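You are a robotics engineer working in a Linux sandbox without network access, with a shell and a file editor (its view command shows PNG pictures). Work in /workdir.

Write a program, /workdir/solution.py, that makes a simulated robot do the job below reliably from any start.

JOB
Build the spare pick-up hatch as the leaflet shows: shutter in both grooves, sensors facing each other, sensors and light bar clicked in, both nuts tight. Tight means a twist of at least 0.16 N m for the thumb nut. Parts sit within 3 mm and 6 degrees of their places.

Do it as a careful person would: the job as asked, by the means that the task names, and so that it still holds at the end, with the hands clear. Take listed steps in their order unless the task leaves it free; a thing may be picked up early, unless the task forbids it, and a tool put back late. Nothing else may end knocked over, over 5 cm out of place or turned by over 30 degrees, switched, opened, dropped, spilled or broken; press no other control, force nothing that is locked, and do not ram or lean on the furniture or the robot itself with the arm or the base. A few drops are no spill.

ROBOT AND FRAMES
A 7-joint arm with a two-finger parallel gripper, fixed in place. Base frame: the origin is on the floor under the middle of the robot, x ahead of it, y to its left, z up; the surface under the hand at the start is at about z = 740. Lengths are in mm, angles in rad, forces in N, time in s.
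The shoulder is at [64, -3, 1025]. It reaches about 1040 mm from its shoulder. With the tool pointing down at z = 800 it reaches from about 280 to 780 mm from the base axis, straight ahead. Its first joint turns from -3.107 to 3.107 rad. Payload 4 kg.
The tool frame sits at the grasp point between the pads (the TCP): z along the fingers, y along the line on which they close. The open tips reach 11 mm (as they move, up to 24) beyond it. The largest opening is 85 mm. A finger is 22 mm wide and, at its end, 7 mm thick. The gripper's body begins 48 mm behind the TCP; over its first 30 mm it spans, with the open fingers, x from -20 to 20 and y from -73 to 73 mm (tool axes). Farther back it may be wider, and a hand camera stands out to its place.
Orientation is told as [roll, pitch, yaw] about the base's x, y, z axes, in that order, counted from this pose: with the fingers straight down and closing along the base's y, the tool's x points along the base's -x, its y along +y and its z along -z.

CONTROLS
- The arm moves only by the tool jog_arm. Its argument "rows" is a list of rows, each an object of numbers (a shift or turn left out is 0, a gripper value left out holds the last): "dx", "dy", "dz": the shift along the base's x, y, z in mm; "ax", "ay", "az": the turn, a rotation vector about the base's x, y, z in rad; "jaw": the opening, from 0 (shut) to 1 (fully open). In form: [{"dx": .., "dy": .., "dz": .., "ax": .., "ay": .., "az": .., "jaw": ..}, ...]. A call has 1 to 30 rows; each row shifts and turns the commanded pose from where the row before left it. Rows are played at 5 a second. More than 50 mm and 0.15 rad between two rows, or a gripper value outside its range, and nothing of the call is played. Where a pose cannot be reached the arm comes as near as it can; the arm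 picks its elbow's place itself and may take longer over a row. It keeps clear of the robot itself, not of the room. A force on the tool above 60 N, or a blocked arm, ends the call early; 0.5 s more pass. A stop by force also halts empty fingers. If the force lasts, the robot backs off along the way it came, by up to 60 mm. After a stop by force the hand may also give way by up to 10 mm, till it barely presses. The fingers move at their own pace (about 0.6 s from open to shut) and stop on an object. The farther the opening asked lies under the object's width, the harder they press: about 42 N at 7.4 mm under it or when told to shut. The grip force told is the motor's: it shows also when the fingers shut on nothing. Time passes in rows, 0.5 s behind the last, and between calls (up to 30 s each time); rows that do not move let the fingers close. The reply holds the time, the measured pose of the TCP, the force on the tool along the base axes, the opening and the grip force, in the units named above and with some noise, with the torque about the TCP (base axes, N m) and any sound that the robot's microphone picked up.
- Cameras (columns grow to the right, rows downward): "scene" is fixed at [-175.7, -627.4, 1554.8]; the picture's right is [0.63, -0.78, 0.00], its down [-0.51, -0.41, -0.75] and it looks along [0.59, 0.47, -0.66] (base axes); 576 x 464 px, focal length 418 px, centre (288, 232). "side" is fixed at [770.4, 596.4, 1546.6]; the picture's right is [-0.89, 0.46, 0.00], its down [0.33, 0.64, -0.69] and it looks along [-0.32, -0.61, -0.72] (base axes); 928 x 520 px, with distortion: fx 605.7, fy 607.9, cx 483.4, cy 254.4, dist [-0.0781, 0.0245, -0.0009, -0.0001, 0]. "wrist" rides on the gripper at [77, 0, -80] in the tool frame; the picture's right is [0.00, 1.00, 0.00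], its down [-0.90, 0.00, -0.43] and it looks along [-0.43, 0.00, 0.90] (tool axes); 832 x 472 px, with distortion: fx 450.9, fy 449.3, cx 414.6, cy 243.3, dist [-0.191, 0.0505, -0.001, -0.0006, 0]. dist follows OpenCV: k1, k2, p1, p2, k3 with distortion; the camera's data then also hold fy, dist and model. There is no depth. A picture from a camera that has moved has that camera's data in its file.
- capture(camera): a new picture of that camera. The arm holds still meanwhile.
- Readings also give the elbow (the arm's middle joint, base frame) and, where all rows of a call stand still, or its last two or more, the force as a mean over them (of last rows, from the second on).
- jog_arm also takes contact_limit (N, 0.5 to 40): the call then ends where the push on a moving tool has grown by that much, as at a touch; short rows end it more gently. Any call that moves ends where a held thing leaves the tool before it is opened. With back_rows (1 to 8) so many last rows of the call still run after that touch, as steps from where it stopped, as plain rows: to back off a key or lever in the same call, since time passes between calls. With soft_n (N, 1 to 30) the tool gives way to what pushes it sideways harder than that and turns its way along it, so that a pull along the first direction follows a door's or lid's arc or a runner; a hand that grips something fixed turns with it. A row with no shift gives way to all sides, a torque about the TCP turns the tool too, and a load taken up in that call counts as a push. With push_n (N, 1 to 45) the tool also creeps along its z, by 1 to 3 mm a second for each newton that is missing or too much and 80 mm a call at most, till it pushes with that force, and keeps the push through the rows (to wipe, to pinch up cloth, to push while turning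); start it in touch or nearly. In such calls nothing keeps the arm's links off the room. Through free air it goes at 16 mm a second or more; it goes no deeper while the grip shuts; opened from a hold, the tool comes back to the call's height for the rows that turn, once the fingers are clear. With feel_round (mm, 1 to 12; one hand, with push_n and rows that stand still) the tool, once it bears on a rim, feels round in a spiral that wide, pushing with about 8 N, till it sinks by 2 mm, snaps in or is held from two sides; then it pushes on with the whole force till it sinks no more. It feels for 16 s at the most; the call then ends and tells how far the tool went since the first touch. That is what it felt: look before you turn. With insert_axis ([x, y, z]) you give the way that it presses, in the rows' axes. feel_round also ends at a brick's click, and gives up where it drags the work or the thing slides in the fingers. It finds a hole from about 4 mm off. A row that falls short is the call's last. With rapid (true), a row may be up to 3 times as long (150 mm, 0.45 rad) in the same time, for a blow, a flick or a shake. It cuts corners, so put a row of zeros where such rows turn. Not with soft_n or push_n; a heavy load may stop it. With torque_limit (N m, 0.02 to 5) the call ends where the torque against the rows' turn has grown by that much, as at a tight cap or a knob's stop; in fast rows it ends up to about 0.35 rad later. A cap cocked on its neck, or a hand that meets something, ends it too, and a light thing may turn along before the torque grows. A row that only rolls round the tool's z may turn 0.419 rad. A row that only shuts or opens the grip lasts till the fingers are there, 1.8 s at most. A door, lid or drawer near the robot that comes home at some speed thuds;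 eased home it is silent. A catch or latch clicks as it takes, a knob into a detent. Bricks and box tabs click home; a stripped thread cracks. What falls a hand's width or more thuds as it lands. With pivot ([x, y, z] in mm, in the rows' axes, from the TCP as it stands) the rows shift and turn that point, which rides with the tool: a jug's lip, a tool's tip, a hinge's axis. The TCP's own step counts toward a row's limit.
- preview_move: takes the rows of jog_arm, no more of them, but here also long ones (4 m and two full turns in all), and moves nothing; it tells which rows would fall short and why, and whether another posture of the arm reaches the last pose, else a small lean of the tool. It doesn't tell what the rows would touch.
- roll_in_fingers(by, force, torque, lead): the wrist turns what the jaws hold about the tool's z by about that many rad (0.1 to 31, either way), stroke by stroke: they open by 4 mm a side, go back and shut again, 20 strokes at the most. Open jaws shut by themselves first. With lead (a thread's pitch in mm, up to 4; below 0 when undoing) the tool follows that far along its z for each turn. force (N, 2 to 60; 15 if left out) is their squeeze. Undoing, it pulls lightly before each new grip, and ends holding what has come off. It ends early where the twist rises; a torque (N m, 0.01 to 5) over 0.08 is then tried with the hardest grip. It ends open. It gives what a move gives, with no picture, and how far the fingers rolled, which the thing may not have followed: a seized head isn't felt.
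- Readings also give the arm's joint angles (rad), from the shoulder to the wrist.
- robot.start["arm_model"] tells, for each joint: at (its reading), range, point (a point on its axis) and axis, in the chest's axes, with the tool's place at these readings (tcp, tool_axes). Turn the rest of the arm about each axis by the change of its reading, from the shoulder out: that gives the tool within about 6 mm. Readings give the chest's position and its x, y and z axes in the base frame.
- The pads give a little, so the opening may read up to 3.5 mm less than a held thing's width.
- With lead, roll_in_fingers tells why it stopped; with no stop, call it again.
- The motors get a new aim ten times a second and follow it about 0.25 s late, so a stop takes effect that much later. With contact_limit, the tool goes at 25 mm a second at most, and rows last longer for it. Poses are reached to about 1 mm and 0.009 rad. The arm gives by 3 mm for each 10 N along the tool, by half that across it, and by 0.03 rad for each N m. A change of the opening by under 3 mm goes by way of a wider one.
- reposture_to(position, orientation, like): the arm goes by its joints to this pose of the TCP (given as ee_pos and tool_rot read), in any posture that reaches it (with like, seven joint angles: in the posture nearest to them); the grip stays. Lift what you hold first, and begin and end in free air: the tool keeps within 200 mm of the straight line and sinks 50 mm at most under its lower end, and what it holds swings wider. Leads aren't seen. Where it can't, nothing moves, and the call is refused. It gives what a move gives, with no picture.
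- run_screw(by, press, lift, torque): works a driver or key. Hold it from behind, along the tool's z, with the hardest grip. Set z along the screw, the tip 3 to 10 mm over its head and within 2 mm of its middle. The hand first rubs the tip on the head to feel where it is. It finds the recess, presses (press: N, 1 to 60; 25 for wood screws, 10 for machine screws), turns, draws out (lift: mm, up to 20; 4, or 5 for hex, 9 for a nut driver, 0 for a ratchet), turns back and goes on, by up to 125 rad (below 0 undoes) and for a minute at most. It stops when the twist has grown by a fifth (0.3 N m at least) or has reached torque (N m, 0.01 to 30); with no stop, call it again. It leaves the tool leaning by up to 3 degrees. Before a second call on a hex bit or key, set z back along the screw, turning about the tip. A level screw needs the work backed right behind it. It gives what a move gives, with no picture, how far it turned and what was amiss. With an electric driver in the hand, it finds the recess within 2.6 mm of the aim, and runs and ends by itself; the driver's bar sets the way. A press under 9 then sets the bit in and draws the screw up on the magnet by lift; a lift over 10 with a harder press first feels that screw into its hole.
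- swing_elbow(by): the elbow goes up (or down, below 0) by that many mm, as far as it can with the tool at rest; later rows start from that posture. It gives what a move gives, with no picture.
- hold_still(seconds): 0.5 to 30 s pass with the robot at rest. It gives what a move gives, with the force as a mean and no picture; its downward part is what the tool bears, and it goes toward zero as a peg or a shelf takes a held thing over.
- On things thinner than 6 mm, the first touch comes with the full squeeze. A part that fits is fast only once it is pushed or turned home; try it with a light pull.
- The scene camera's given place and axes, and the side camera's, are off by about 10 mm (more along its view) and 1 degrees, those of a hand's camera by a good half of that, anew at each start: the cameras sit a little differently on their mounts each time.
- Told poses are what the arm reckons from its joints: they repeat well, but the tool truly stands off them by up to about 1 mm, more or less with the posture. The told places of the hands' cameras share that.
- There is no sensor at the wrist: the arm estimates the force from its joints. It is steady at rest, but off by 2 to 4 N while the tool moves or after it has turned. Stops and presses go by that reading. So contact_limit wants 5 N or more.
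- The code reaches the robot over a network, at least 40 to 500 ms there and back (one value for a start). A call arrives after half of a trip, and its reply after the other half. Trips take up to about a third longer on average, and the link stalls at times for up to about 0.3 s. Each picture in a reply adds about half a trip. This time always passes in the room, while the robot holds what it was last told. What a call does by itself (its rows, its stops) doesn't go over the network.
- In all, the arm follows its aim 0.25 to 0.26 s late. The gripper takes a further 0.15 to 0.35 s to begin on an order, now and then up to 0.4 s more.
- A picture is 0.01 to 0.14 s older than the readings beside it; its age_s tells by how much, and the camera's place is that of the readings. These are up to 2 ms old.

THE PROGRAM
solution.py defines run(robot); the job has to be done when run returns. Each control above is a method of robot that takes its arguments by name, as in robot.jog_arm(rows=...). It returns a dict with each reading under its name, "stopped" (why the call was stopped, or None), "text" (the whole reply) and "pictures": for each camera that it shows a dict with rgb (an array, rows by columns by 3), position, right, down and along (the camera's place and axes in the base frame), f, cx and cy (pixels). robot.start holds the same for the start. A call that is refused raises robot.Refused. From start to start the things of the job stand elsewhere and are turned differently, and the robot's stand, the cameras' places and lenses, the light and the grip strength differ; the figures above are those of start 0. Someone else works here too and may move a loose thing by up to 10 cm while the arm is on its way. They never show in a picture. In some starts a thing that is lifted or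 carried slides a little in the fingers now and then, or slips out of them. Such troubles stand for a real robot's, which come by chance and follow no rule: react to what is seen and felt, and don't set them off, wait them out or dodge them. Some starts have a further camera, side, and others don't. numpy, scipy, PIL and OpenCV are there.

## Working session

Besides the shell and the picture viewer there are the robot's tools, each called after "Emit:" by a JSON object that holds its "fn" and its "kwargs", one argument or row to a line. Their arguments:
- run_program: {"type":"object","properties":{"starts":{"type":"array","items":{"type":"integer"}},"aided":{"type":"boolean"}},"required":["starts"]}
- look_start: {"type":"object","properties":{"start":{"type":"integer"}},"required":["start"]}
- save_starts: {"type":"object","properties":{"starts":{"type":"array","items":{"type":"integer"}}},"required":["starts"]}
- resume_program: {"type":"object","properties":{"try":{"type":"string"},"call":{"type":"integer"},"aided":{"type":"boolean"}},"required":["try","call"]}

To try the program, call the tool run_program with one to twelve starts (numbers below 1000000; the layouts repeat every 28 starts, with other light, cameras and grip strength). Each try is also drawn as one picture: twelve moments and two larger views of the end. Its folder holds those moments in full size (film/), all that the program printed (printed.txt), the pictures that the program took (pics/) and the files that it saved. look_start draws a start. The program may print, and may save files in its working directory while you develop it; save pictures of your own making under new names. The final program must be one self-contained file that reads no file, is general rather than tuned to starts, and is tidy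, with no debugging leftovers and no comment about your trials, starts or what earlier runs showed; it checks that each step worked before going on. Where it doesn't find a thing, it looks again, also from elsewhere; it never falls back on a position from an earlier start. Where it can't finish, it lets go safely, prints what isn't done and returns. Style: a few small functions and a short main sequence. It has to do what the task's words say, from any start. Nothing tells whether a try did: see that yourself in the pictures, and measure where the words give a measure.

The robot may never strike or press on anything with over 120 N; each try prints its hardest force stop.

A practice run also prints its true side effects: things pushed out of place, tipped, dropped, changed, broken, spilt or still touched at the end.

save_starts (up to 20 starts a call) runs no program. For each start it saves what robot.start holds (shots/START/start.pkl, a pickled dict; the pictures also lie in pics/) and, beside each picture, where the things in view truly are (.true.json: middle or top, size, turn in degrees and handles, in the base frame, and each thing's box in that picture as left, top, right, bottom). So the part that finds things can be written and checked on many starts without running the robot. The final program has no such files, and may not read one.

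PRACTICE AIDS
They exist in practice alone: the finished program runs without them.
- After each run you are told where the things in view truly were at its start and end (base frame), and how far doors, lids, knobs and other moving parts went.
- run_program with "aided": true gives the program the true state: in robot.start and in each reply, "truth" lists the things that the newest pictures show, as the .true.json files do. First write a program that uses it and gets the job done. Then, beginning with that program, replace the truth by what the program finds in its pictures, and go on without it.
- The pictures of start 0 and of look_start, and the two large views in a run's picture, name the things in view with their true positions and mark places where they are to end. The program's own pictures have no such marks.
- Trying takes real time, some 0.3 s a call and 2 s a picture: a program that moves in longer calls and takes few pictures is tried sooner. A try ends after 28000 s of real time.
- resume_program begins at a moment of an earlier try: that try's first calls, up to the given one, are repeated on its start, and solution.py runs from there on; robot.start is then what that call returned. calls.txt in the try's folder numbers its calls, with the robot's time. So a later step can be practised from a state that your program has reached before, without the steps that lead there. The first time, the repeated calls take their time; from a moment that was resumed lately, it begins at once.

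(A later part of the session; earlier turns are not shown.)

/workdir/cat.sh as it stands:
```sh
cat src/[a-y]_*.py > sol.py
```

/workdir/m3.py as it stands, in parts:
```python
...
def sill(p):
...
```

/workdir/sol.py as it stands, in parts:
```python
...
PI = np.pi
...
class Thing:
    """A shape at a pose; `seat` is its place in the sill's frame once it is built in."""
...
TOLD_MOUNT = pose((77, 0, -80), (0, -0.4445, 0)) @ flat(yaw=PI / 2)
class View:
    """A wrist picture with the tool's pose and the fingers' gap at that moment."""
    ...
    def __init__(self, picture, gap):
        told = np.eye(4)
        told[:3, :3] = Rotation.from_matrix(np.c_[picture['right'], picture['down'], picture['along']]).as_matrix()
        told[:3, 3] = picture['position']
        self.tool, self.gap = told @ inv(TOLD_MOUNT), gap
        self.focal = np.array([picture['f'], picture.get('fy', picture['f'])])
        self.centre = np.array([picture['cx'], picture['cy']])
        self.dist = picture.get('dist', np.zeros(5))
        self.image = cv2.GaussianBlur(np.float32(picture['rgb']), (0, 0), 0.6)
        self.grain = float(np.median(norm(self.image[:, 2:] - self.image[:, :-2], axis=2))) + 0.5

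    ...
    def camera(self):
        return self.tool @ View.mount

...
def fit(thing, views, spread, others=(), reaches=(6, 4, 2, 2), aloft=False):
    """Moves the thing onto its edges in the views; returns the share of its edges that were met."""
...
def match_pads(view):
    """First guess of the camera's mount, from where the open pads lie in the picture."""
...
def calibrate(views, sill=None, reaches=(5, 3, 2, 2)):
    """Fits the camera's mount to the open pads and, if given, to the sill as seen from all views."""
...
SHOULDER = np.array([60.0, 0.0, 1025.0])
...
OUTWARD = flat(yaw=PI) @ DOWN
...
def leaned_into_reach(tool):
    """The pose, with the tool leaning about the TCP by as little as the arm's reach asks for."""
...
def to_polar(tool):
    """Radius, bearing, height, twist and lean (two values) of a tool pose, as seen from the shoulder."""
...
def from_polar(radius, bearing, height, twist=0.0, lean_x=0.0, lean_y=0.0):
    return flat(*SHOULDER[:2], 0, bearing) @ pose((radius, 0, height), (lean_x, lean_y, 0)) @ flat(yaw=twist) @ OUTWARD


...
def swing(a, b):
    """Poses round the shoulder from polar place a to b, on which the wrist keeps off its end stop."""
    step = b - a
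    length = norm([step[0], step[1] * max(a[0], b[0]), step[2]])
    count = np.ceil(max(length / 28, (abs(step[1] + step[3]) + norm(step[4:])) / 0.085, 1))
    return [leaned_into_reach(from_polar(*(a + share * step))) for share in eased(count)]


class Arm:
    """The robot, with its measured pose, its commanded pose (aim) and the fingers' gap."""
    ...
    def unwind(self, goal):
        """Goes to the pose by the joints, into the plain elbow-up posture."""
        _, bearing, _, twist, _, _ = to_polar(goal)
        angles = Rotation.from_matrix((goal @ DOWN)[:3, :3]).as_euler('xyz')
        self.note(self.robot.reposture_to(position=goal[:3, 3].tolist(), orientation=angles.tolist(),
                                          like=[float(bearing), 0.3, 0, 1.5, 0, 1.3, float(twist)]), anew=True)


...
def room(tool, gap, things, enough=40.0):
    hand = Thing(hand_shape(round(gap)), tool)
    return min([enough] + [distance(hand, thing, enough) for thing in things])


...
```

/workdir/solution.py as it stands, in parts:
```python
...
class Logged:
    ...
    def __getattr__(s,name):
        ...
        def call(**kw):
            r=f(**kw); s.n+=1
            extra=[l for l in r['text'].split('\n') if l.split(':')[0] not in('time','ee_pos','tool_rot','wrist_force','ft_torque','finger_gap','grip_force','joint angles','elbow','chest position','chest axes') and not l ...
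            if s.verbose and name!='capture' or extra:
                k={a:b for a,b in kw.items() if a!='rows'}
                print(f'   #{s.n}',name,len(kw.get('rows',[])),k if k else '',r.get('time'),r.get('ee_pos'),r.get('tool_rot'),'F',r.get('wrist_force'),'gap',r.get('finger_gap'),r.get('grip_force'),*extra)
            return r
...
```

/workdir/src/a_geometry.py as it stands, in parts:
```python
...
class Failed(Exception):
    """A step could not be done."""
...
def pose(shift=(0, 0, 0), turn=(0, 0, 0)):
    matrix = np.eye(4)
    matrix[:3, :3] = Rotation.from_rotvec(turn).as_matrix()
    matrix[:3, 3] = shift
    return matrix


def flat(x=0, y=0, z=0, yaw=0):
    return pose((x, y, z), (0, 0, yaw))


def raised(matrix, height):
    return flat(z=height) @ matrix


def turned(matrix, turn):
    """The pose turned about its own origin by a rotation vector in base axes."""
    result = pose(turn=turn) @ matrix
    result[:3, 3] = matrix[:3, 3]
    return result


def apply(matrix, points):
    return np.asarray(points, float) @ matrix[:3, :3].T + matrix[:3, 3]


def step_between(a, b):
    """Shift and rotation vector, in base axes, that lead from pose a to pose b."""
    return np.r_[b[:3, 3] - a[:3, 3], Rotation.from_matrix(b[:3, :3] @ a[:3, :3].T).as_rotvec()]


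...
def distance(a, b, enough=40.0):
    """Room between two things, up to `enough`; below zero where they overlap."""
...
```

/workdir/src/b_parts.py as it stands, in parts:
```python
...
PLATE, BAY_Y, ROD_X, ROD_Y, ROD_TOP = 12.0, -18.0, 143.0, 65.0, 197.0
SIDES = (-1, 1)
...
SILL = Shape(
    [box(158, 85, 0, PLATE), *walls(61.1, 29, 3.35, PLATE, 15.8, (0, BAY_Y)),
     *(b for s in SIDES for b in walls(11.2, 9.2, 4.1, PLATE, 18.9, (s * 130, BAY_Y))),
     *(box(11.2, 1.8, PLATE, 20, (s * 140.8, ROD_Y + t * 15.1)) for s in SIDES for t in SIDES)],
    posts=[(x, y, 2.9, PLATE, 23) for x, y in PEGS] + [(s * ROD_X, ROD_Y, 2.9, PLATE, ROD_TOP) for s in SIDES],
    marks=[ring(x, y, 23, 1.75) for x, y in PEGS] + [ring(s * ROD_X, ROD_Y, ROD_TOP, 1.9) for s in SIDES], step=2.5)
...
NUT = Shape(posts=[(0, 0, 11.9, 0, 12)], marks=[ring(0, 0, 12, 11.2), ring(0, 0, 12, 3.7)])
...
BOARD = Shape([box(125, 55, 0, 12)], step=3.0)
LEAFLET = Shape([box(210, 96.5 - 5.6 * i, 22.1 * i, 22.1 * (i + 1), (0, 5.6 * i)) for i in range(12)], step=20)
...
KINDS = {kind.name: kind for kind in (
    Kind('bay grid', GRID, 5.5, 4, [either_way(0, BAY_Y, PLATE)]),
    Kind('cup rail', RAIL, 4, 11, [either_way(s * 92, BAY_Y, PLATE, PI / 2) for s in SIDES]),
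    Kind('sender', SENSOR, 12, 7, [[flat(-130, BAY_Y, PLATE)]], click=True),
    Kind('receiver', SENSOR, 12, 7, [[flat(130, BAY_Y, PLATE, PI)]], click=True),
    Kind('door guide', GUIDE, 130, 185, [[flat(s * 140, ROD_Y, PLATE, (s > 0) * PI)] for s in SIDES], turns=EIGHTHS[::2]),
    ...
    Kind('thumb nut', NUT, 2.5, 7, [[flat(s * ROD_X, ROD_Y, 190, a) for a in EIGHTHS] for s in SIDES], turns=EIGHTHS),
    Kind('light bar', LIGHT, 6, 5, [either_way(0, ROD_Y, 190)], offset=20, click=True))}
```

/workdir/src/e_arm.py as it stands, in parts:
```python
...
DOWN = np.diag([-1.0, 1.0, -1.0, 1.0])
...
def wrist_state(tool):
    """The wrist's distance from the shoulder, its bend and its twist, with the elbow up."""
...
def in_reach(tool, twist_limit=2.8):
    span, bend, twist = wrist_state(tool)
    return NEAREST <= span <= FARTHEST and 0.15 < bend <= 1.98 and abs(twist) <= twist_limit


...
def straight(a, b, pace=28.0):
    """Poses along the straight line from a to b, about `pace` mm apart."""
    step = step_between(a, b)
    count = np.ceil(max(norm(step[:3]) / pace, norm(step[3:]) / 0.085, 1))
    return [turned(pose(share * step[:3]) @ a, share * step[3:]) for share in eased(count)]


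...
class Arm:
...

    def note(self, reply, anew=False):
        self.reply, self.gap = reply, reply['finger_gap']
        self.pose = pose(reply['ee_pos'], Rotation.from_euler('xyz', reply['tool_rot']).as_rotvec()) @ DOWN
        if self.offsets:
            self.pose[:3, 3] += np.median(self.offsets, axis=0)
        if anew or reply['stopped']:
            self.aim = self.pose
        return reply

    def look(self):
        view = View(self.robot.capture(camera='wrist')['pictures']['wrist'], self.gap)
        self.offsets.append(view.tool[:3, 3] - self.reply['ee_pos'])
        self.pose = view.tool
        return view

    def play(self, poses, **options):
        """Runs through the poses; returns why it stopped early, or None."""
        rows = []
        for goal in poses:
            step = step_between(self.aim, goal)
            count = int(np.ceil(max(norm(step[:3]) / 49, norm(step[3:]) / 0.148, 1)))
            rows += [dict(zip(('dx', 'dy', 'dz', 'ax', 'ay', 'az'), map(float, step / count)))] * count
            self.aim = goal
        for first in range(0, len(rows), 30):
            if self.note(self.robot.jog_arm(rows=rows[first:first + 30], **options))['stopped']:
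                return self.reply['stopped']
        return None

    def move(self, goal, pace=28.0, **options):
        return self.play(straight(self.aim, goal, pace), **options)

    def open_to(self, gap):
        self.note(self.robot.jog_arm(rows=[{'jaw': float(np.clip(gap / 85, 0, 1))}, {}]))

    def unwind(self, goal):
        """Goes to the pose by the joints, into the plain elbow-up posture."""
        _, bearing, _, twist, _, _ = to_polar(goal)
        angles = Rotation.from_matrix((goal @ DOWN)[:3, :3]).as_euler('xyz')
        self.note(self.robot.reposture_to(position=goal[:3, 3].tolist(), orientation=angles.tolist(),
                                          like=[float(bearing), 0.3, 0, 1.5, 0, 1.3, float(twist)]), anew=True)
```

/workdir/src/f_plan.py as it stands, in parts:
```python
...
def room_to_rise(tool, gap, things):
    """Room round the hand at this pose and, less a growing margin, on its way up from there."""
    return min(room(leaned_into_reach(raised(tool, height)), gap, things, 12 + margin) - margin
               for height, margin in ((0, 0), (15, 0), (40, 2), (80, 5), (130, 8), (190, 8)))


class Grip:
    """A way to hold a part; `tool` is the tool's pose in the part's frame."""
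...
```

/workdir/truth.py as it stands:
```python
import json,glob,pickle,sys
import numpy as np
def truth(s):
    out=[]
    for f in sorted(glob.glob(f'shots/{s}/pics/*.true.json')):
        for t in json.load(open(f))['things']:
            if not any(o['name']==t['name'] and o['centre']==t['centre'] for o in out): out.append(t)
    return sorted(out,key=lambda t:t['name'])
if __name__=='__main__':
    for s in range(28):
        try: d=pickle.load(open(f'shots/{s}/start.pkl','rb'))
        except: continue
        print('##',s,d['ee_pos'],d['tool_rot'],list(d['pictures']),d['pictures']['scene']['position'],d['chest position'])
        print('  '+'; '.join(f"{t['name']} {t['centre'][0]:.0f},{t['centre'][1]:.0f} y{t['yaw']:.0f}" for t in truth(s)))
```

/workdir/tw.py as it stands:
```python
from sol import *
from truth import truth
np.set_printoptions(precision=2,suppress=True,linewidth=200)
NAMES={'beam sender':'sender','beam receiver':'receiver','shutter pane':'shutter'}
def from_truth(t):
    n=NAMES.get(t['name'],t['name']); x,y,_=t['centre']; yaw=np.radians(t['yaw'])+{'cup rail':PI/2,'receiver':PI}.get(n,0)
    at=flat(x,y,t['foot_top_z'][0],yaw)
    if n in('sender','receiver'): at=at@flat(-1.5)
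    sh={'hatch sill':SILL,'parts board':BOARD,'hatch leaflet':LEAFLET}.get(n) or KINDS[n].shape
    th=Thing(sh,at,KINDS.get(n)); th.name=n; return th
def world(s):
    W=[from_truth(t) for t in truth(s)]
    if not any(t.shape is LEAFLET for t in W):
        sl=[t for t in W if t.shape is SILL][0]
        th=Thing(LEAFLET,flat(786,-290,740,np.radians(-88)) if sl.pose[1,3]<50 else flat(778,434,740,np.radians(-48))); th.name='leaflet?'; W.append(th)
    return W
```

```bash
cd /workdir && python - <<'E'
s=open('src/e_arm.py').read()
old=s[s.index("    def note(self"):s.index("    def unwind(")]
new='''    def note(self, reply, anew=False):
        self.reply, self.gap = reply, reply['finger_gap']
        self.pose = pose(reply['ee_pos'], Rotation.from_euler('xyz', reply['tool_rot']).as_rotvec()) @ DOWN
        if self.offsets:
            self.pose[:3, 3] += np.median(self.offsets, axis=0)
        if anew or reply['stopped']:
            self.aim = self.pose
        return reply

    def look(self):
        view = View(self.robot.capture(camera='wrist')['pictures']['wrist'], self.gap)
        self.offsets.append(view.tool[:3, 3] - self.reply['ee_pos'])
        self.pose = view.tool
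        return view

    def play(self, poses, **options):
        """Runs through the poses; returns why it stopped early, or None."""
        rows = []
        for goal in poses:
            step = step_between(self.aim, goal)
            count = int(np.ceil(max(norm(step[:3]) / 49, norm(step[3:]) / 0.148, 1)))
            rows += [dict(zip(('dx', 'dy', 'dz', 'ax', 'ay', 'az'), map(float, step / count)))] * count
            self.aim = goal
        for first in range(0, len(rows), 30):
            if self.note(self.robot.jog_arm(rows=rows[first:first + 30], **options))['stopped']:
                return self.reply['stopped']
        return None

    def glide(self, poses):
        """Moves through free air. Half of the miss at the end is made up for in the next move."""
        stopped = self.play(poses)
        miss = step_between(self.aim, self.pose)
        if stopped or norm(miss[:3]) > 8 or norm(miss[3:]) > 0.05:
            self.aim = self.pose
            raise Failed('the arm did not get where it was sent')
        self.aim = turned(pose(miss[:3] / 2) @ self.aim, miss[3:] / 2)

    def move(self, goal, pace=28.0):
        self.glide(straight(self.aim, goal, pace))

    def feel_to(self, goal, force, pace=1.5):
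        """Moves straight on until the goal or a touch; returns whether it touched."""
        step = step_between(self.aim, goal)
        shares = np.linspace(0, 1, int(norm(step[:3]) / pace) + 2)[1:]
        return bool(self.play([turned(pose(s * step[:3]) @ self.aim, s * step[3:]) for s in shares], contact_limit=force))

    def open_to(self, gap):
        self.note(self.robot.jog_arm(rows=[{'jaw': float(np.clip(gap / 85, 0, 1))}, {}]))

'''
open('src/e_arm.py','w').write(s.replace(old,new))
s=open('src/f_plan.py').read()
s+='''def reachable(tool, rise):
    return in_reach(tool) and in_reach(raised(tool, rise))


def grips_by_cost(kind, offsets, pitches, rolls=(0,)):
    """(cost, arguments of a Grip), the plainest grips first."""
    options = product(kind.turns, offsets, np.radians(pitches), np.radians(rolls), (24, 12))
    return sorted((30 * abs(pitch) + 100 * abs(roll) + abs(offset - kind.offset) / 10 + (24 - spare) / 4,
                   (turn, offset, pitch, roll, spare)) for turn, offset, pitch, roll, spare in options)


def plan_grip(part, things, goals, options):
    """The best grip with which the part can be taken and put at one of the goals, and that goal."""
    best, others = (np.inf, None, None), [thing for thing in things if thing is not part]
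    for cost, arguments in options:
        if cost > best[0]:
            break
        grip = Grip(part.kind, *arguments)
        take = part.pose @ grip.tool
        targets = [goal for goal in goals if reachable(goal @ grip.tool, part.kind.entry + 12)]
        if not targets or not reachable(take, 35):
            continue
        at_take = room_to_rise(take, grip.opening, others)
        for goal in targets if at_take > 1.5 else ():
            put = goal @ grip.tool
            free = min(at_take, room_to_rise(put, grip.width + 9, others))
            total = cost + 24 / max(free, 0.01) - 2 + max(abs(wrist_state(tool)[2]) for tool in (take, put)) ** 2 / 4
            if free > 1.5 and total < best[0]:
                best = total, grip, goal
    return best[1:]


'''
open('src/f_plan.py','w').write(s)
E
sh cat.sh; cat > t2.py <<'E'
from tw import *
import time
for s in range(28):
    W=world(s); out=[]; sill=[t for t in W if t.shape is SILL][0]; t0=time.time()
    for k in KINDS.values():
        for seats in k.seats:
            p=[t for t in W if t.kind is k and t.seat is None][0]
            g,goal=plan_grip(p,W,[sill.pose@x for x in seats],grips_by_cost(k,[k.offset],[0] if k.shape is NUT else range(-40,41,5)))
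            if g is None: out.append(k.name+':NONE'); goal=sill.pose@seats[0]
            else:
                o=[t for t in W if t is not p]; r=room_to_rise(p.pose@g.tool,g.opening,o),room_to_rise(goal@g.tool,g.width+9,o)
                if g.pitch or min(r)<4 or g.opening-g.width<20: out.append(f'{k.name}:p{np.degrees(g.pitch):.0f},w{g.width:.0f}+{g.opening-g.width:.0f},r{r[0]:.0f}/{r[1]:.0f}')
            p.pose,p.seat=goal,1
    print(s,f'{time.time()-t0:.0f}s',*out)
E
python t2.py
```

```text
0 9s bay grid:p0,w56+24,r12/4 cup rail:p-10,w16+24,r12/3 cup rail:NONE sender:p15,w18+24,r12/6 receiver:NONE door guide:p-15,w24+24,r12/12 light bar:p10,w14+24,r12/2
1 7s bay grid:p0,w56+24,r12/4 cup rail:p0,w16+24,r12/3 cup rail:p-5,w16+24,r12/3 sender:NONE light bar:p-10,w14+24,r12/2
2 6s bay grid:p0,w56+24,r12/4 cup rail:p-5,w16+24,r3/3 cup rail:p-5,w16+24,r12/3 head bar:NONE light bar:p10,w14+24,r12/2
3 6s bay grid:p0,w56+24,r12/4 cup rail:p-5,w16+24,r12/3 cup rail:p0,w16+24,r12/3 door guide:p-5,w24+24,r12/12 shutter:NONE light bar:p-10,w14+24,r12/2
4 6s bay grid:p0,w56+24,r12/4 cup rail:p-5,w16+24,r4/3 cup rail:p-5,w16+24,r12/3 light bar:p10,w14+24,r12/2
5 6s bay grid:p40,w56+24,r2/4 cup rail:p0,w16+24,r12/3 cup rail:p0,w16+24,r12/3 sender:p-20,w18+24,r7/6 receiver:p0,w18+12,r8/6 door guide:p-5,w24+24,r12/12 door guide:p-10,w24+24,r12/12 shutter:p10,w10+24,r12/12 head bar:p0,w26+12,r9/12 light bar:p-10,w14+24,r12/2
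6 6s bay grid:p0,w56+24,r12/4 cup rail:p-10,w16+24,r12/3 cup rail:p-5,w16+24,r12/3 light bar:p10,w14+24,r12/2
7 5s bay grid:p0,w56+24,r12/4 cup rail:p0,w16+24,r12/3 cup rail:p0,w16+12,r5/3 receiver:p0,w18+12,r7/6 door guide:p-10,w24+24,r12/12 light bar:p-10,w14+24,r12/2
8 6s bay grid:p0,w56+24,r12/4 cup rail:p-5,w16+24,r12/3 cup rail:p-5,w16+24,r12/3 receiver:NONE light bar:p-35,w14+24,r12/2
9 6s bay grid:p0,w56+24,r12/4 cup rail:p-10,w16+24,r12/3 cup rail:p-5,w16+24,r12/3 sender:NONE head bar:p0,w26+12,r7/12 thumb nut:NONE light bar:p10,w14+24,r12/2
10 4s bay grid:p0,w56+24,r12/4 cup rail:p0,w16+24,r12/3 cup rail:p0,w16+24,r12/3 door guide:p-10,w24+24,r12/12 thumb nut:NONE light bar:p-10,w14+24,r12/2
11 6s bay grid:p0,w56+24,r12/4 cup rail:p-10,w16+24,r12/3 cup rail:p0,w16+24,r12/3 head bar:p0,w26+12,r4/12 thumb nut:NONE light bar:p10,w14+24,r12/2
12 4s bay grid:p0,w56+24,r12/4 cup rail:p0,w16+24,r12/3 cup rail:p-20,w16+24,r12/3 sender:p-5,w18+24,r12/6 door guide:p-20,w24+24,r12/12 thumb nut:NONE light bar:p-10,w14+24,r12/2
13 6s bay grid:p0,w56+24,r12/4 cup rail:p-5,w16+24,r12/3 cup rail:p-10,w16+24,r12/3 light bar:p10,w14+24,r12/2
14 5s bay grid:p0,w56+24,r12/4 cup rail:p-20,w16+24,r12/3 cup rail:p-5,w16+24,r10/3 receiver:p5,w18+24,r8/6 door guide:p-10,w24+24,r12/12 light bar:p-10,w14+24,r12/2
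15 6s bay grid:p0,w56+24,r12/4 cup rail:p-15,w16+24,r12/3 cup rail:p0,w16+24,r12/3 sender:p-5,w18+24,r12/6 light bar:p10,w14+24,r12/2
16 5s bay grid:p0,w56+24,r12/4 cup rail:p0,w16+24,r10/3 cup rail:NONE sender:p-5,w18+24,r12/6 receiver:NONE door guide:p-10,w24+24,r12/12 light bar:p-10,w14+24,r12/2
17 4s bay grid:p0,w56+24,r12/4 cup rail:p0,w16+24,r12/3 cup rail:p-10,w16+24,r12/3 door guide:p-15,w24+24,r12/12 shutter:p-30,w10+24,r12/12 thumb nut:NONE light bar:p-10,w14+24,r12/2
18 5s bay grid:p0,w56+24,r12/4 cup rail:p0,w16+24,r12/3 cup rail:p35,w16+24,r12/3 sender:NONE light bar:p-10,w14+24,r12/2
19 6s bay grid:p-5,w56+24,r12/4 cup rail:p0,w16+24,r12/3 cup rail:p0,w16+24,r12/3 light bar:p10,w14+24,r12/2
20 5s bay grid:p0,w56+24,r12/4 cup rail:p-5,w16+24,r12/3 cup rail:p-15,w16+24,r12/3 light bar:p-10,w14+24,r12/2
21 6s bay grid:p0,w56+24,r12/4 cup rail:p0,w16+24,r12/3 cup rail:p-5,w16+24,r12/3 thumb nut:p0,w24+24,r3/3 light bar:p10,w14+24,r12/2
22 7s bay grid:p0,w56+24,r3/4 cup rail:p0,w16+24,r12/3 cup rail:NONE sender:NONE receiver:p30,w18+12,r2/6 door guide:p-10,w24+24,r12/12 light bar:p10,w14+24,r12/2
23 4s bay grid:p0,w56+24,r12/4 cup rail:p0,w16+24,r12/3 cup rail:p0,w16+24,r12/3 light bar:p10,w14+24,r12/2
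24 3s bay grid:p0,w56+24,r12/4 cup rail:p0,w16+24,r11/3 cup rail:NONE receiver:p10,w18+24,r12/6 door guide:p-20,w24+24,r12/12 shutter:p-5,w10+24,r12/12 head bar:NONE thumb nut:NONE light bar:p-10,w14+24,r12/2
25 6s bay grid:p30,w56+24,r12/4 cup rail:p-10,w16+24,r12/3 cup rail:p0,w16+24,r12/3 sender:NONE receiver:NONE head bar:NONE light bar:p10,w14+24,r12/2
26 6s bay grid:p0,w56+24,r10/4 cup rail:p0,w16+24,r12/3 cup rail:p30,w16+24,r12/3 light bar:p-10,w14+24,r12/2
27 7s bay grid:p0,w56+24,r12/4 cup rail:p-5,w16+24,r12/3 cup rail:p-20,w16+24,r12/3 head bar:p0,w26+12,r6/12 light bar:p-10,w14+24,r12/2
```

```bash
cd /workdir && cat > t3.py <<'E'
from tw import *
for s in range(28):
    W=world(s); sill=[t for t in W if t.shape is SILL][0]
    r=[norm((apply(sill.pose,(x*ROD_X,ROD_Y,0))-SHOULDER)[:2]) for x in SIDES]
    sp=[wrist_state(raised(sill.pose@flat(x*ROD_X,ROD_Y,197+2.5+24)@OUTWARD,6))[0] for x in SIDES]
    if max(r)>630 or min(r)<330: print(s,np.round(r),np.round(sp), sorted([(round(distance(sill,t,80)),t.name) for t in W if t is not sill])[:3])
for s in (2,9,11,24,25):
    W=world(s); p=[t for t in W if t.name=='head bar'][0]
    print(s,p.pose[:2,3],sorted([(round(distance(p,t,80)),t.name) for t in W if t is not p])[:3])
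E
python t3.py
```

```text
0 [393. 675.] [468. 721.] [(-10, 'leaflet?'), (31, 'light bar'), (72, 'shutter')]
5 [419. 667.] [490. 713.] [(47, 'thumb nut'), (57, 'leaflet?'), (69, 'receiver')]
7 [368. 646.] [447. 694.] [(44, 'cup rail'), (55, 'thumb nut'), (59, 'receiver')]
10 [655. 370.] [703. 449.] [(15, 'cup rail'), (35, 'sender'), (67, 'hatch leaflet')]
12 [716. 452.] [760. 518.] [(2, 'leaflet?'), (20, 'thumb nut'), (56, 'cup rail')]
14 [670. 384.] [716. 460.] [(33, 'leaflet?'), (35, 'thumb nut'), (48, 'receiver')]
15 [415. 322.] [487. 410.] [(28, 'head bar'), (37, 'light bar'), (50, 'sender')]
16 [384. 668.] [460. 715.] [(-10, 'leaflet?'), (45, 'receiver'), (59, 'sender')]
17 [698. 416.] [743. 487.] [(20, 'leaflet?'), (40, 'sender'), (52, 'cup rail')]
22 [644. 441.] [692. 509.] [(52, 'cup rail'), (52, 'receiver'), (67, 'leaflet?')]
24 [446. 725.] [514. 768.] [(-10, 'leaflet?'), (30, 'cup rail'), (38, 'head bar')]
26 [375. 303.] [453. 396.] [(22, 'cup rail'), (41, 'head bar'), (76, 'shutter')]
2 [497. 401.] [(30, 'hatch sill'), (48, 'light bar'), (80, 'bay grid')]
9 [ 501. -259.] [(24, 'hatch sill'), (27, 'hatch leaflet'), (29, 'light bar')]
11 [ 477. -293.] [(21, 'hatch sill'), (32, 'light bar'), (57, 'leaflet?')]
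24 [906. 196.] [(-11, 'leaflet?'), (38, 'hatch sill'), (77, 'cup rail')]
25 [853. 184.] [(4, 'leaflet?'), (43, 'cup rail'), (46, 'bay grid')]
```

```bash
cd /workdir && python - <<'E'
s=open('src/b_parts.py').read()
s=s.replace("LIGHT, 6, 5,","LIGHT, 7, 5,")
open('src/b_parts.py','w').write(s)
s=open('src/f_plan.py').read()
s=s.replace('''            free = min(at_take, room_to_rise(put, grip.width + 9, others))
            total = cost + 24 / max(free, 0.01) - 2 + max(abs(wrist_state(tool)[2]) for tool in (take, put)) ** 2 / 4
            if free > 1.5 and total < best[0]:
''','''            total = cost + 24 / at_take - 2 + max(abs(wrist_state(tool)[2]) for tool in (take, put)) ** 2 / 4
            if total < best[0] and room_to_rise(put, grip.width + 9, others) > 1.5:
''')
open('src/f_plan.py','w').write(s)
E
cat > src/g_bench.py <<'E'
# ---------------------------------------------------------------- handling

ON_TABLE = np.array([5, 5, 0.3, 0.001, 0.001, 0.1])


class Bench:
    """The arm, the things on the table, and the part in the hand with its pose there (hold)."""

    def __init__(self, robot):
        self.arm, self.things = Arm(robot), []
        self.sill = self.held = self.hold = None

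    def others(self, thing):
        return [other for other in self.things if other is not thing]

    def is_clear(self, tool, margin=24):
        things = self.others(self.held)
        load = [Thing(self.held.shape, tool @ self.hold)] if self.held else []
        return room(tool, self.arm.gap, things, margin) >= margin and all(
            distance(part, thing, margin) >= margin for part in load for thing in things)

    def travel(self, goal):
        """Rises as far as needed, swings over the things, and comes down on the goal."""
        start, end = to_polar(self.arm.aim), to_polar(goal)
        for height in np.arange(max(start[2], end[2]), 1300, 20):
            up, over = (np.r_[place[:2], height, place[3:]] for place in (start, end))
            if all(map(self.is_clear, [leaned_into_reach(from_polar(*up)), *swing(up, over)])):
                return self.arm.glide(swing(start, up) + swing(up, over) + swing(over, end))
        raise Failed('no free way')

    def look(self):
        view = self.arm.look()
        if self.held:
            self.held.pose = view.tool @ self.hold
        return view

    def refit(self, thing, view, spread=ON_TABLE, reaches=(8, 5, 3, 2)):
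        support = fit(thing, [view], spread, self.others(thing), reaches, aloft=thing is self.held)
        for part in self.things:
            if thing is self.sill and part.seat is not None:
                part.pose = thing.pose @ part.seat
        return support

    def refit_held(self, view):
        """Measures how the part has slid and turned between the pads."""
        across = np.abs(self.hold[1, :3]) > 0.7
        spread = np.r_[np.where(across, 0.3, 3), np.where(across, 0.05, 0.004)]
        support = self.refit(self.held, view, spread, (10, 6, 3, 2))
        self.hold = inv(view.tool) @ self.held.pose
        return support

    def take(self, part, grip):
        arm = self.arm
        arm.open_to(grip.opening)
        self.travel(leaned_into_reach(raised(part.pose @ grip.tool, 60)))
        self.refit(part, self.look())
        goal = part.pose @ grip.tool
        arm.move(raised(goal, 25))
        if arm.feel_to(goal, 10, 4):
            raise Failed('the fingers met something')
        arm.open_to(0)
        if abs(arm.gap - grip.width + 1) > 4:
            raise Failed('missed')
        hold = inv(arm.pose) @ part.pose
        self.held, self.hold = part, centred(hold, grip)
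        arm.move(raised(goal, 35), 10)
        self.refit_held(self.look())

    def line_up(self, seat, height):
        """Brings the held part to that height over its seat, by what the camera shows of both."""
        for _ in range(3):
            view = self.look()
            self.refit_held(view)
            self.refit(self.sill, view)
            goal = raised(self.sill.pose @ seat, height) @ inv(self.hold)
            miss = step_between(view.tool, goal)
            self.arm.move(goal, 4)
            if norm(miss[:2]) < 3 and norm(miss[3:]) < 0.02:
                break

    def height_over(self, seat):
        return (inv(self.sill.pose @ seat) @ self.arm.pose @ self.hold)[2, 3]

    def release(self):
        self.held.pose = self.arm.pose @ self.hold
        self.held = None
        self.arm.open_to(self.arm.gap + 11)
        self.arm.move(leaned_into_reach(raised(self.arm.pose, 50)), 10)


def centred(hold, grip):
    """The part's pose in the hand once the pads have squared and centred it."""
    planned = inv(grip.tool)
    shift = (hold[:3, 3] - planned[:3, 3]) * (1, 0, 1)
    return flat(*shift) @ planned


E
cat > x_log.py <<'E'
import time as _time
np.set_printoptions(precision=2,suppress=True,linewidth=200)
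class Logged:
    def __init__(s,robot,verbose=True): s.r=robot; s.n=0; s.start=robot.start; s.Refused=robot.Refused; s.verbose=verbose; s.truth={}; s.keep(robot.start); s.pics=0
    def keep(s,r):
        for t in r.get('truth',[]):
            L=s.truth.setdefault(t['name'],[]); L[:]=[o for o in L if np.hypot(*np.subtract(o['centre'],t['centre'])[:2])>5 and t['name'] in('cup rail','door guide','thumb nut')]+[t]
        s.last=r.get('truth',[])
    def __getattr__(s,name):
        f=getattr(s.r,name)
        def call(**kw):
            r=f(**kw); s.n+=1; s.keep(r)
            if name=='capture': s.pics+=1; return r
            extra=[l for l in r['text'].split('\n') if l.split(':')[0] not in('time','ee_pos','tool_rot','wrist_force','ft_torque','finger_gap','grip_force','joint angles','elbow','chest position','chest axes','truth') and not l.startswith('joints allow')]
            if s.verbose or extra:
                k={a:b for a,b in kw.items() if a not in('rows','position','orientation','like')}
                print(f'   #{s.n}',name[:4],len(kw.get('rows',[])),k if k else '',r.get('time'),r.get('ee_pos'),'F',r.get('wrist_force'),'T',r.get('ft_torque'),'gap',r.get('finger_gap'),r.get('grip_force'),*extra)
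            return r
        return call
def show(T): return np.r_[T[:3,3],Rotation.from_matrix(T[:3,:3]).as_rotvec()*1000].round(1)
def nm(t): return t.kind.name if t.kind else 'sill' if t.shape is SILL else 'other'
_refit=Bench.refit
def refit(self,thing,view,*a,**k):
    old=thing.pose; s=_refit(self,thing,view,*a,**k)
    print(f'  pic{self.arm.robot.pics} fit',nm(thing),'held' if thing is self.held else '',f'{s:.2f}',show(inv(old)@thing.pose)); return s
Bench.refit=refit
NAMES={'beam sender':'sender','beam receiver':'receiver','shutter pane':'shutter'}
def from_truth(t):
    n=NAMES.get(t['name'],t['name']); x,y,_=t['centre']; yaw=np.radians(t['yaw'])+{'cup rail':PI/2,'receiver':PI}.get(n,0)
    at=flat(x,y,t['foot_top_z'][0],yaw)
    if n in('sender','receiver'): at=at@flat(-1.5)
    sh={'hatch sill':SILL,'parts board':BOARD,'hatch leaflet':LEAFLET}.get(n) or KINDS[n].shape
    return Thing(sh,at,KINDS.get(n))
def survey_pose(bearing,radius=540,height=1180):
    cam=flat(*SHOULDER[:2],0,bearing)@flat(radius,0,height,PI/2)@OUTWARD@flat(yaw=PI/2)
    return cam@inv(TOLD_MOUNT)
def aided_survey(b):
    arm=b.arm; p=arm.robot.start['pictures']['scene']; o,a=np.array(p['position']),np.array(p['along']); q=o+a*(740-o[2])/a[2]-SHOULDER
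    mid=min(np.arctan2(q[1],q[0]),np.radians(38)); views=[]
    arm.move(leaned_into_reach(raised(arm.aim,max(0,1100-arm.aim[2,3]))))
    for i,bearing in enumerate(mid+np.radians(np.arange(-64,65,16))):
        g=survey_pose(bearing)
        if i==0: arm.unwind(g)
        else: arm.glide(swing(to_polar(arm.aim),to_polar(g)))
        views.append(arm.look())
    b.things=[from_truth(t) for L in arm.robot.truth.values() for t in L]
    b.sill=[t for t in b.things if t.shape is SILL][0]
    View.mount=match_pads(views[0]); calibrate(views)
    near=sorted(views,key=lambda v:norm(v.camera[:2,3]-b.sill.pose[:2,3]))[:3]
    print('sill',fit(b.sill,near,ON_TABLE,(),(8,5,3,2)),calibrate(near,b.sill),show(b.sill.pose),show(inv(TOLD_MOUNT)@View.mount),len(b.things))
    b.sill.pose=flat(*b.sill.pose[:3,3],np.arctan2(b.sill.pose[1,0],b.sill.pose[0,0]))
    for t in b.things:
        if t is not b.sill: t.pose=raised(t.pose,b.sill.pose[2,3]-740)
    return views
E
cat > x2.py <<'E'
def run(robot):
    robot=Logged(robot,False); b=Bench(robot); arm=b.arm
    aided_survey(b)
    for k in list(KINDS.values())[:7]:
        for seats in k.seats:
            p=[t for t in b.things if t.kind is k and t.seat is None][0]
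            g,goal=plan_grip(p,b.things,[b.sill.pose@x for x in seats],grips_by_cost(k,[k.offset],range(-40,41,5)))
            seat=inv(b.sill.pose)@goal
            print('==',k.name,g.pitch,g.width,'call',robot.n)
            b.take(p,g); print('  gap',arm.gap,show(g.tool@b.hold))
            b.travel(raised(goal,k.entry+8)@inv(b.hold))
            b.line_up(seat,k.entry+4)
            robot.verbose=True
            arm.feel_to(raised(b.sill.pose@seat,-3)@inv(b.hold),8,1.5 if k.entry<30 else 3)
            print('  height',b.height_over(seat),show(inv(b.sill.pose@seat)@arm.pose@b.hold))
            if k.click:
                arm.feel_to(raised(b.sill.pose@seat,-12)@inv(b.hold),30,1)
                print('  height',b.height_over(seat))
            robot.verbose=False
            b.release(); p.seat=seat; p.pose=b.sill.pose@seat
            v=b.look(); b.refit(b.sill,v); b.refit(p,v,np.array([1,1,3,.02,.02,.05]))
            print('  truth',[(t['name'],show(inv(b.sill.pose)@from_truth(t).pose)) for t in robot.last if NAMES.get(t['name'],t['name'])==k.name])
E
sh cat.sh; cat sol.py x_log.py x2.py > solution.py
```

```text
(no output)
```

Emit:
{"fn": "run_program", "kwargs": {
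  "starts": [13],
  "aided": true
}}

```text
start 13: the program crashed; ended at 273 s after 128 calls; force stops 0; side effects: none; picture: runs/009_start13/film.png
truly, at the start (base frame, mm): hatch sill middle [449.0, -68.0, 839.0], turned -89.0 degrees; door guide middle [422.0, 284.0, 832.0], turned -162.0 degrees; cup rail middle [571.0, -404.0, 747.0], turned 87.0 degrees; door guide middle [435.0, 196.0, 832.0], turned 178.0 degrees; cup rail middle [624.0, -499.0, 747.0], turned 16.0 degrees; bay grid middle [356.0, -431.0, 746.0], turned 124.0 degrees; shutter pane middle [492.0, 249.0, 828.0], turned -82.0 degrees; head bar middle [427.0, -321.0, 751.0], turned -178.0 degrees; beam sender middle [655.0, 186.0, 756.0], turned -88.0 degrees; beam receiver middle [284.0, 181.0, 756.0], turned -69.0 degrees; thumb nut middle [321.0, 264.0, 746.0], turned 32.0 degrees; thumb nut middle [308.0, 90.0, 746.0], turned 175.0 degrees; light bar middle [626.0, -5.0, 748.0], turned -122.0 degrees; hatch leaflet middle [792.0, -333.0, 873.0], turned -88.0 degrees
truly, at the end (base frame, mm): hatch sill middle [449.0, -68.0, 839.0], turned -89.0 degrees; door guide middle [511.0, 74.0, 833.0], turned -89.0 degrees; cup rail middle [428.0, 24.0, 760.0], turned 92.0 degrees; door guide middle [434.0, 196.0, 832.0], turned 177.0 degrees; cup rail middle [433.0, -160.0, 760.0], turned 91.0 degrees; bay grid middle [431.0, -67.0, 759.0], turned 91.0 degrees; shutter pane middle [492.0, 249.0, 828.0], turned -82.0 degrees; head bar middle [427.0, -321.0, 751.0], turned -178.0 degrees; beam sender middle [428.0, 61.0, 769.0], turned -89.0 degrees; beam receiver middle [434.0, -196.0, 769.0], turned -88.0 degrees; thumb nut middle [321.0, 264.0, 746.0],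 turned 32.0 degrees; thumb nut middle [308.0, 90.0, 746.0], turned 175.0 degrees; light bar middle [626.0, -5.0, 748.0], turned -122.0 degrees; parts board middle [459.0, 245.0, 761.0], turned -82.0 degrees
or guide held 0.92 [ 0.   0.1 -0.3  0.5  1.4  0.3]
  pic32 fit sill  0.67 [-0.2  0.5 -0.1  0.3 -0.1  2. ]
   #114 jog_ 30 {'contact_limit': 8} 245.7 [510.7, 73.4, 1006.1] F [0.1, 0.7, -0.9] T [0.03, 0.09, -0.05] gap 24.1 30.6
   #115 jog_ 30 {'contact_limit': 8} 252.4 [511.0, 73.5, 915.8] F [-0.2, -1.1, -1.1] T [0.14, -0.08, -0.06] gap 24.1 30.5
   #116 jog_ 4 {'contact_limit': 8} 254.2 [511.3, 73.7, 907.7] F [0.9, 1.5, 1.4] T [-0.28, 0.23, -0.09] gap 24.1 30.7 stopped in row 4: the force on the tool changed by as much as was asked; the commanded pose now lies on the row's line, as far along as the tool got
  height 0.9486465490210776 [-0.4  0.3  0.9 -0.3  2.6  2.7]
   #117 jog_ 2  255.8 [511.3, 73.7, 907.7] F [0.8, 1.0, 0.9] T [-0.17, 0.18, -0.17] gap 35.6 0.0 mean force: [0.69, 1.1, 0.97]
  pic33 fit sill  0.89 [ 0.4 -0.3 -0.3  0.3 -0.3 -1.8]
  pic33 fit door guide  0.91 [-0.9  0.4  2.  -0.  -3.3 -2.6]
  truth [('door guide', array([-141. ,   64.3,   12.3,    0.3,   -0. ,   -5.8])), ('door guide', array([ -264.7,    -8.9,    11.3,     0.3,     0.3, -1629. ]))]
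== door guide 0.0 26.0 call 119
   #120 jog_ 2  259.5 [510.6, 73.3, 957.4] F [-0.4, 1.1, 0.1] T [-0.24, -0.02, -0.22] gap 49.7 0.0 mean force: [-0.17, 1.03, -0.05]
  pic34 fit door guide  0.98 [-1.1  0.5  0.1 -0.1  0.   0.4]
   #125 jog_ 2  267.3 [435.3, 196.0, 906.4] F [-0.1, -0.2, 1.8] T [-0.04, -0.18, 0.16] gap 26.0 30.8 mean force: [-0.42, -0.42, 1.77]
  pic35 fit door guide held 0.95 [ 0.1  0.   0.6  4.9 -1.3  0.3]
  gap 26.0 [ 0.1 -0.3  0.7  4.9 -1.3  0.3]
   #128 jog_ 26  272.5 [460.4, 160.9, 1119.1] F [0.4, 0.9, 0.5] T [-0.31, -0.05, -0.02] gap 0.0 24.9 heard: thud stopped in row 13: the held thing left the tool; the commanded pose is now the measured one
Traceback (most recent call last):
  File "solution.py", line 785, in run
    b.travel(raised(goal,k.entry+8)@inv(b.hold))
    ~~~~~~~~^^^^^^^^^^^^^^^^^^^^^^^^^^^^^^^^^^^^
  File "solution.py", line 651, in travel
    return self.arm.glide(swing(start, up) + swing(up, over) + swing(over, end))
           ~~~~~~~~~~~~~~^^^^^^^^^^^^^^^^^^^^^^^^^^^^^^^^^^^^^^^^^^^^^^^^^^^^^^^
  File "solution.py", line 543, in glide
    raise Failed('the arm did not get where it was sent')
<run_path>.Failed: the arm did not get where it was sent
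```

```bash
cd /workdir; cat $(ls -d runs/* | tail -1)/printed.txt | cut -c1-260 | head -70
```

```text
sill 0.90895873 0.9000144 [  449.5   -67.9   740.3     0.2     3.5 -1547.4] [ 0.1 -5.5  1.7  7.5 -7.6  5.9] 15
== bay grid 0.0 56.0 call 19
   #20 jog_ 2  36.9 [459.3, 365.1, 1074.1] F [-0.2, -1.5, 0.4] T [0.26, -0.05, -0.01] gap 80.9 0.1 mean force: [-0.19, -1.49, 0.21]
  pic10 fit bay grid  0.96 [-0.6  0.1  0.3 -0.  -0.4  6.7]
   #26 jog_ 2  55.4 [355.2, -430.3, 766.5] F [0.3, 0.8, -0.2] T [-0.05, 0.13, 0.06] gap 56.0 30.9 mean force: [0.23, 0.41, -0.08]
  pic11 fit bay grid held 0.80 [-0.5  0.1 -0.1  0.6 -4.2 -0.5]
  gap 56.0 [-0.6  0.1 -0.7  0.6 -4.2 -0.5]
  pic12 fit bay grid held 0.80 [ 0.1  0.1 -0.   0.7 -3.1  0.8]
  pic12 fit sill  0.87 [0.9 0.3 0.5 0.1 0.1 0.7]
   #32 jog_ 8 {'contact_limit': 8} 68.2 [430.9, -66.8, 779.6] F [-0.9, 0.6, -2.0] T [-0.04, -0.2, 0.03] gap 56.0 30.9 stopped in row 8: the force on the tool changed by as much as was asked; the commanded pose now lies on the row's line, as far along as the to
  height 0.698240389881164 [ 0.8  0.   0.7  3.4 -2.2 -0.6]
   #33 jog_ 2  69.7 [430.9, -66.7, 779.6] F [0.1, 0.6, -0.2] T [-0.2, -0.02, -0.05] gap 67.6 0.1 mean force: [-0.13, 0.53, -0.5]
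  pic13 fit sill  0.67 [ 0.  -0.1  0.1 -0.1  0.2 -0.8]
  pic13 fit bay grid  0.95 [ 1.3 -0.   0.5  0.8 -6.3 -1.5]
  truth [('bay grid', array([  -2.2,  -18.6,   12. ,   -0.5,    0.1, 3135.8]))]
== cup rail -0.08726646259971647 16.0 call 35
   #36 jog_ 2  73.9 [430.9, -67.5, 829.3] F [0.3, -0.1, 0.1] T [0.13, 0.16, -0.17] gap 40.4 0.0 mean force: [0.55, -0.08, -0.18]
  pic14 fit cup rail  0.95 [-1.   1.1  0.   0.   0.1 -6.9]
   #42 jog_ 2  86.9 [569.1, -404.3, 769.0] F [-0.2, 0.0, -0.1] T [-0.03, -0.23, -0.12] gap 16.0 30.8 mean force: [-0.5, -0.11, 0.08]
  pic15 fit cup rail held 0.92 [-0.5  0.1  0.4 -0.1 16.2 -1. ]
  gap 16.0 [-0.7  0.1  1.  -0.1 16.2 -1. ]
  pic16 fit cup rail held 0.91 [-0.1 -0.1 -1.3  0.2 15.9 -0.8]
  pic16 fit sill  0.85 [-0.4  0.5 -0.2 -0.2 -0.4  2.6]
   #49 jog_ 12 {'contact_limit': 8} 102.3 [427.7, 24.2, 783.8] F [0.1, 0.2, 3.4] T [-0.2, 0.35, -0.04] gap 16.0 31.1 stopped in row 12: the force on the tool changed by as much as was asked; the commanded pose now lies on the row's line, as far along as the to
  height 1.3080551823557975 [-0.6 -0.2  1.3 -0.   8.   0.9]
   #50 jog_ 2  103.8 [427.0, 23.8, 783.6] F [0.2, 1.1, -0.3] T [-0.33, 0.13, -0.17] gap 27.2 0.1 mean force: [0.22, 1.11, 0.17]
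  pic17 fit sill  0.92 [ 0.1 -0.3 -0.1 -0.7 -0.  -0.8]
  pic17 fit cup rail  0.97 [ 0.2  0.1  1.5  1.  16.1  3.1]
  truth [('cup rail', array([  -93. ,   -19.5,    12.3,     0.6,     0.7, -1561. ])), ('cup rail', array([  434.8,   163.3,    -0.6,     0. ,     1.3, -2887.4]))]
== cup rail -0.17453292519943295 16.0 call 52
   #53 jog_ 2  107.6 [426.9, 23.7, 834.1] F [-0.8, 1.1, 0.5] T [-0.27, -0.09, -0.25] gap 40.0 0.1 mean force: [-0.85, 0.97, 0.52]
  pic18 fit cup rail  0.99 [-0.6 -0.2 -0.   0.   0.1 -7.7]
   #59 jog_ 2  121.5 [622.1, -495.4, 770.0] F [1.1, 0.1, 0.5] T [-0.06, -0.16, -0.1] gap 16.0 30.8 mean force: [1.11, -0.1, 0.56]
  pic19 fit cup rail held 0.94 [-1.   0.1  0.6 -0.3 26.  -2.7]
  gap 16.0 [-1.1  0.1  0.9 -0.3 26.  -2.7]
  pic20 fit cup rail held 0.78 [-0.2 -0.   0.5 -0.1  1.6  0.7]
  pic20 fit sill  0.86 [-0.3  0.   0.2 -0.1  0.4 -3.2]
   #66 jog_ 13 {'contact_limit': 8} 136.9 [429.8, -160.2, 782.9] F [0.9, -0.6, -0.4] T [0.0, 0.06, -0.06] gap 16.0 31.4 stopped in row 13: the force on the tool changed by as much as was asked; the commanded pose now lies on the row's line, as far along as the
  height 1.2714826509361572 [-0.7  0.6  1.3  2.8  9.1  5.3]
   #67 jog_ 2  138.6 [429.4, -159.2, 783.1] F [-0.3, 0.0, 0.1] T [-0.17, -0.06, -0.08] gap 27.2 0.0 mean force: [-0.21, 0.0, 0.37]
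  pic21 fit sill  0.79 [ 0.2 -0.7 -0.4  0.4 -0.   3.9]
  pic21 fit cup rail  0.97 [-0.4  0.   1.4  0.1  8.4 -1.7]
  truth [('cup rail', array([  -92.9,   -18.8,    12.4,     0.7,     0.2, -1561.7])), ('cup rail', array([   91.2,   -18.5,    12.5,     0.7,     0.3, -1579.2]))]
== sender 0.0 18.0 call 69
   #70 jog_ 2  142.6 [428.9, -158.8, 832.9] F [-0.8, -1.0, -0.4] T [0.12, -0.02, 0.09] gap 42.0 0.0 mean force: [-0.56, -0.85, -0.22]
  pic22 fit sender  0.97 [  0.8   1.3   0.    0.    0.  -10. ]
   #75 jog_ 2  155.8 [655.4, 187.5, 777.1] F [0.4, -1.5, 1.2] T [0.18, -0.08, 0.03] gap 17.9 30.7 mean force: [0.22, -1.59, 1.26]
  pic23 fit sender held 1.00 [ 0.9  0.  -1.1  0.5 27.8 -0.4]
  gap 17.9 [ 0.7  0.  -1.4  0.5 27.8 -0.4]
  pic24 fit sender held 0.98 [ 0.2 -0.  -0.3  0.   3.5 -0.2]
  pic24 fit sill  0.85 [ 0.4  1.2 -0.1  0.1 -0.1  1.3]
   #81 jog_ 10 {'contact_limit': 8} 169.6 [427.8, 62.7, 790.1] F [1.3, -0.5, -2.1] T [0.24, -0.01, 0.15] gap 17.9 30.7 heard: snap stopped in row 10: the force on the tool changed by as much as was asked; the commanded pose now lies on the row's line, as far a
  height -0.5222649808924444 [ 0.6 -0.2 -0.5  3.1  7.2 -4.8]
   #82 jog_ 12 {'contact_limit': 30} 172.7 [427.9, 63.0, 790.0] F [-7.0, -4.4, 26.5] T [0.09, 0.17, -0.17] gap 17.9 31.0
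  height -0.5909860464859022
   #83 jog_ 2  174.8 [428.2, 63.2, 790.0] F [-0.6, -1.2, 0.0] T [0.16, 0.14, 0.0] gap 28.9 0.0 mean force: [-0.68, -1.11, 0.01] heard: pop
  pic25 fit sill  0.88 [-0.   0.4  0.3  0.2  0.3 -0.1]
  pic25 fit sender  0.99 [-0.4  0.1  0.5 -5.1 -3.6 -6.3]
  truth [('beam sender', array([-131.8,  -19.2,   12.3,    0.3,   -0.4,   -9.6]))]
== receiver 0.0 18.0 call 85
   #86 jog_ 2  179.7 [427.3, 64.2, 839.0] F [-0.9, 0.4, -1.6] T [-0.05, 0.12, 0.05] gap 42.0 0.1 mean force: [-0.93, 0.41, -1.34]
  pic26 fit receiver  0.90 [-0.7 -0.4  0.   0.  -0.  -4. ]
   #92 jog_ 2  194.9 [284.2, 179.8, 776.7] F [-0.3, -1.5, 1.2] T [0.1, -0.2, 0.12] gap 17.9 30.8 mean force: [-0.51, -1.51, 0.79]
  pic27 fit receiver held 0.92 [ 0.2  0.  -1.2 -0.3 16.3  0.2]
  gap 17.9 [ 0.4  0.  -1.  -0.3 16.3  0.2]
  pic28 fit receiver held 0.87 [ 0.5  0.  -0.9 -0.1 13.3 -0.1]
  pic28 fit sill  0.82 [-0.6 -0.7  0.2 -0.3 -0.1 -5.3]
   #98 jog_ 10 {'contact_limit': 8} 208.2 [434.1, -198.6, 789.6] F [0.4, 2.8, 1.1] T [-0.44, 0.01, 0.02] gap 17.9 30.7 heard: snap stopped in row 10: the force on the tool changed by as much as was asked; the commanded pose now lies on the row's line, as far a
  height -1.6507152430975864 [ 0.8 -0.1 -1.7 -3.   8.9  2.6]
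   #99 jog_ 11 {'contact_limit': 30} 211.1 [434.2, -199.0, 789.5] F [-5.5, 6.5, 19.2] T [-0.14, -0.07, 0.06] gap 17.9 31.4
```

```bash
cd /workdir && sed -n 70,86p runs/009_start13/printed.txt | cut -c1-230; grep -o 'heard: [a-z ]*' runs/009_start13/printed.txt | sort | uniq -c
```

```text
   #99 jog_ 11 {'contact_limit': 30} 211.1 [434.2, -199.0, 789.5] F [-5.5, 6.5, 19.2] T [-0.14, -0.07, 0.06] gap 17.9 31.4
  height -1.7157480728974122
   #100 jog_ 2  213.1 [434.7, -199.6, 789.3] F [0.2, 0.1, -1.6] T [0.04, 0.28, -0.09] gap 28.9 0.0 mean force: [-0.62, 1.34, -1.15]
  pic29 fit sill  0.89 [ 0.1 -0.1  0.3 -0.4  0.1  1.3]
  pic29 fit receiver  0.70 [ 0.2 -0.  -0.8  0.9  7.7  2. ]
  truth [('beam receiver', array([  128.9,   -18.8,    11.9,     0.7,     1.5, -3129.7]))]
== door guide 0.0 24.0 call 102
   #103 jog_ 2  217.3 [434.6, -200.5, 840.2] F [-1.1, -0.1, -1.4] T [-0.06, -0.01, 0.0] gap 48.0 0.0 mean force: [-0.9, -0.23, -1.1]
  pic30 fit door guide  0.86 [-0.9  1.   0.1 -0.4  0.2  4.7]
   #108 jog_ 2  229.8 [423.0, 283.5, 906.7] F [-1.6, 0.9, -0.4] T [0.07, -0.3, -0.09] gap 24.1 31.4 mean force: [-1.56, 0.56, -0.33]
  pic31 fit door guide held 0.98 [-0.3  0.2  0.8  0.6 -3.4 -0.3]
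  gap 24.1 [-0.4  0.2  0.8  0.6 -3.4 -0.3]
  pic32 fit door guide held 0.92 [ 0.   0.1 -0.3  0.5  1.4  0.3]
  pic32 fit sill  0.67 [-0.2  0.5 -0.1  0.3 -0.1  2. ]
   #114 jog_ 30 {'contact_limit': 8} 245.7 [510.7, 73.4, 1006.1] F [0.1, 0.7, -0.9] T [0.03, 0.09, -0.05] gap 24.1 30.6
   #115 jog_ 30 {'contact_limit': 8} 252.4 [511.0, 73.5, 915.8] F [-0.2, -1.1, -1.1] T [0.14, -0.08, -0.06] gap 24.1 30.5
   #116 jog_ 4 {'contact_limit': 8} 254.2 [511.3, 73.7, 907.7] F [0.9, 1.5, 1.4] T [-0.28, 0.23, -0.09] gap 24.1 30.7 stopped in row 4: the force on the tool changed by as much as was asked; the commanded pose now lies on the row'
      1 heard: pop
      2 heard: snap stopped in row 
      1 heard: thud stopped in row 
```

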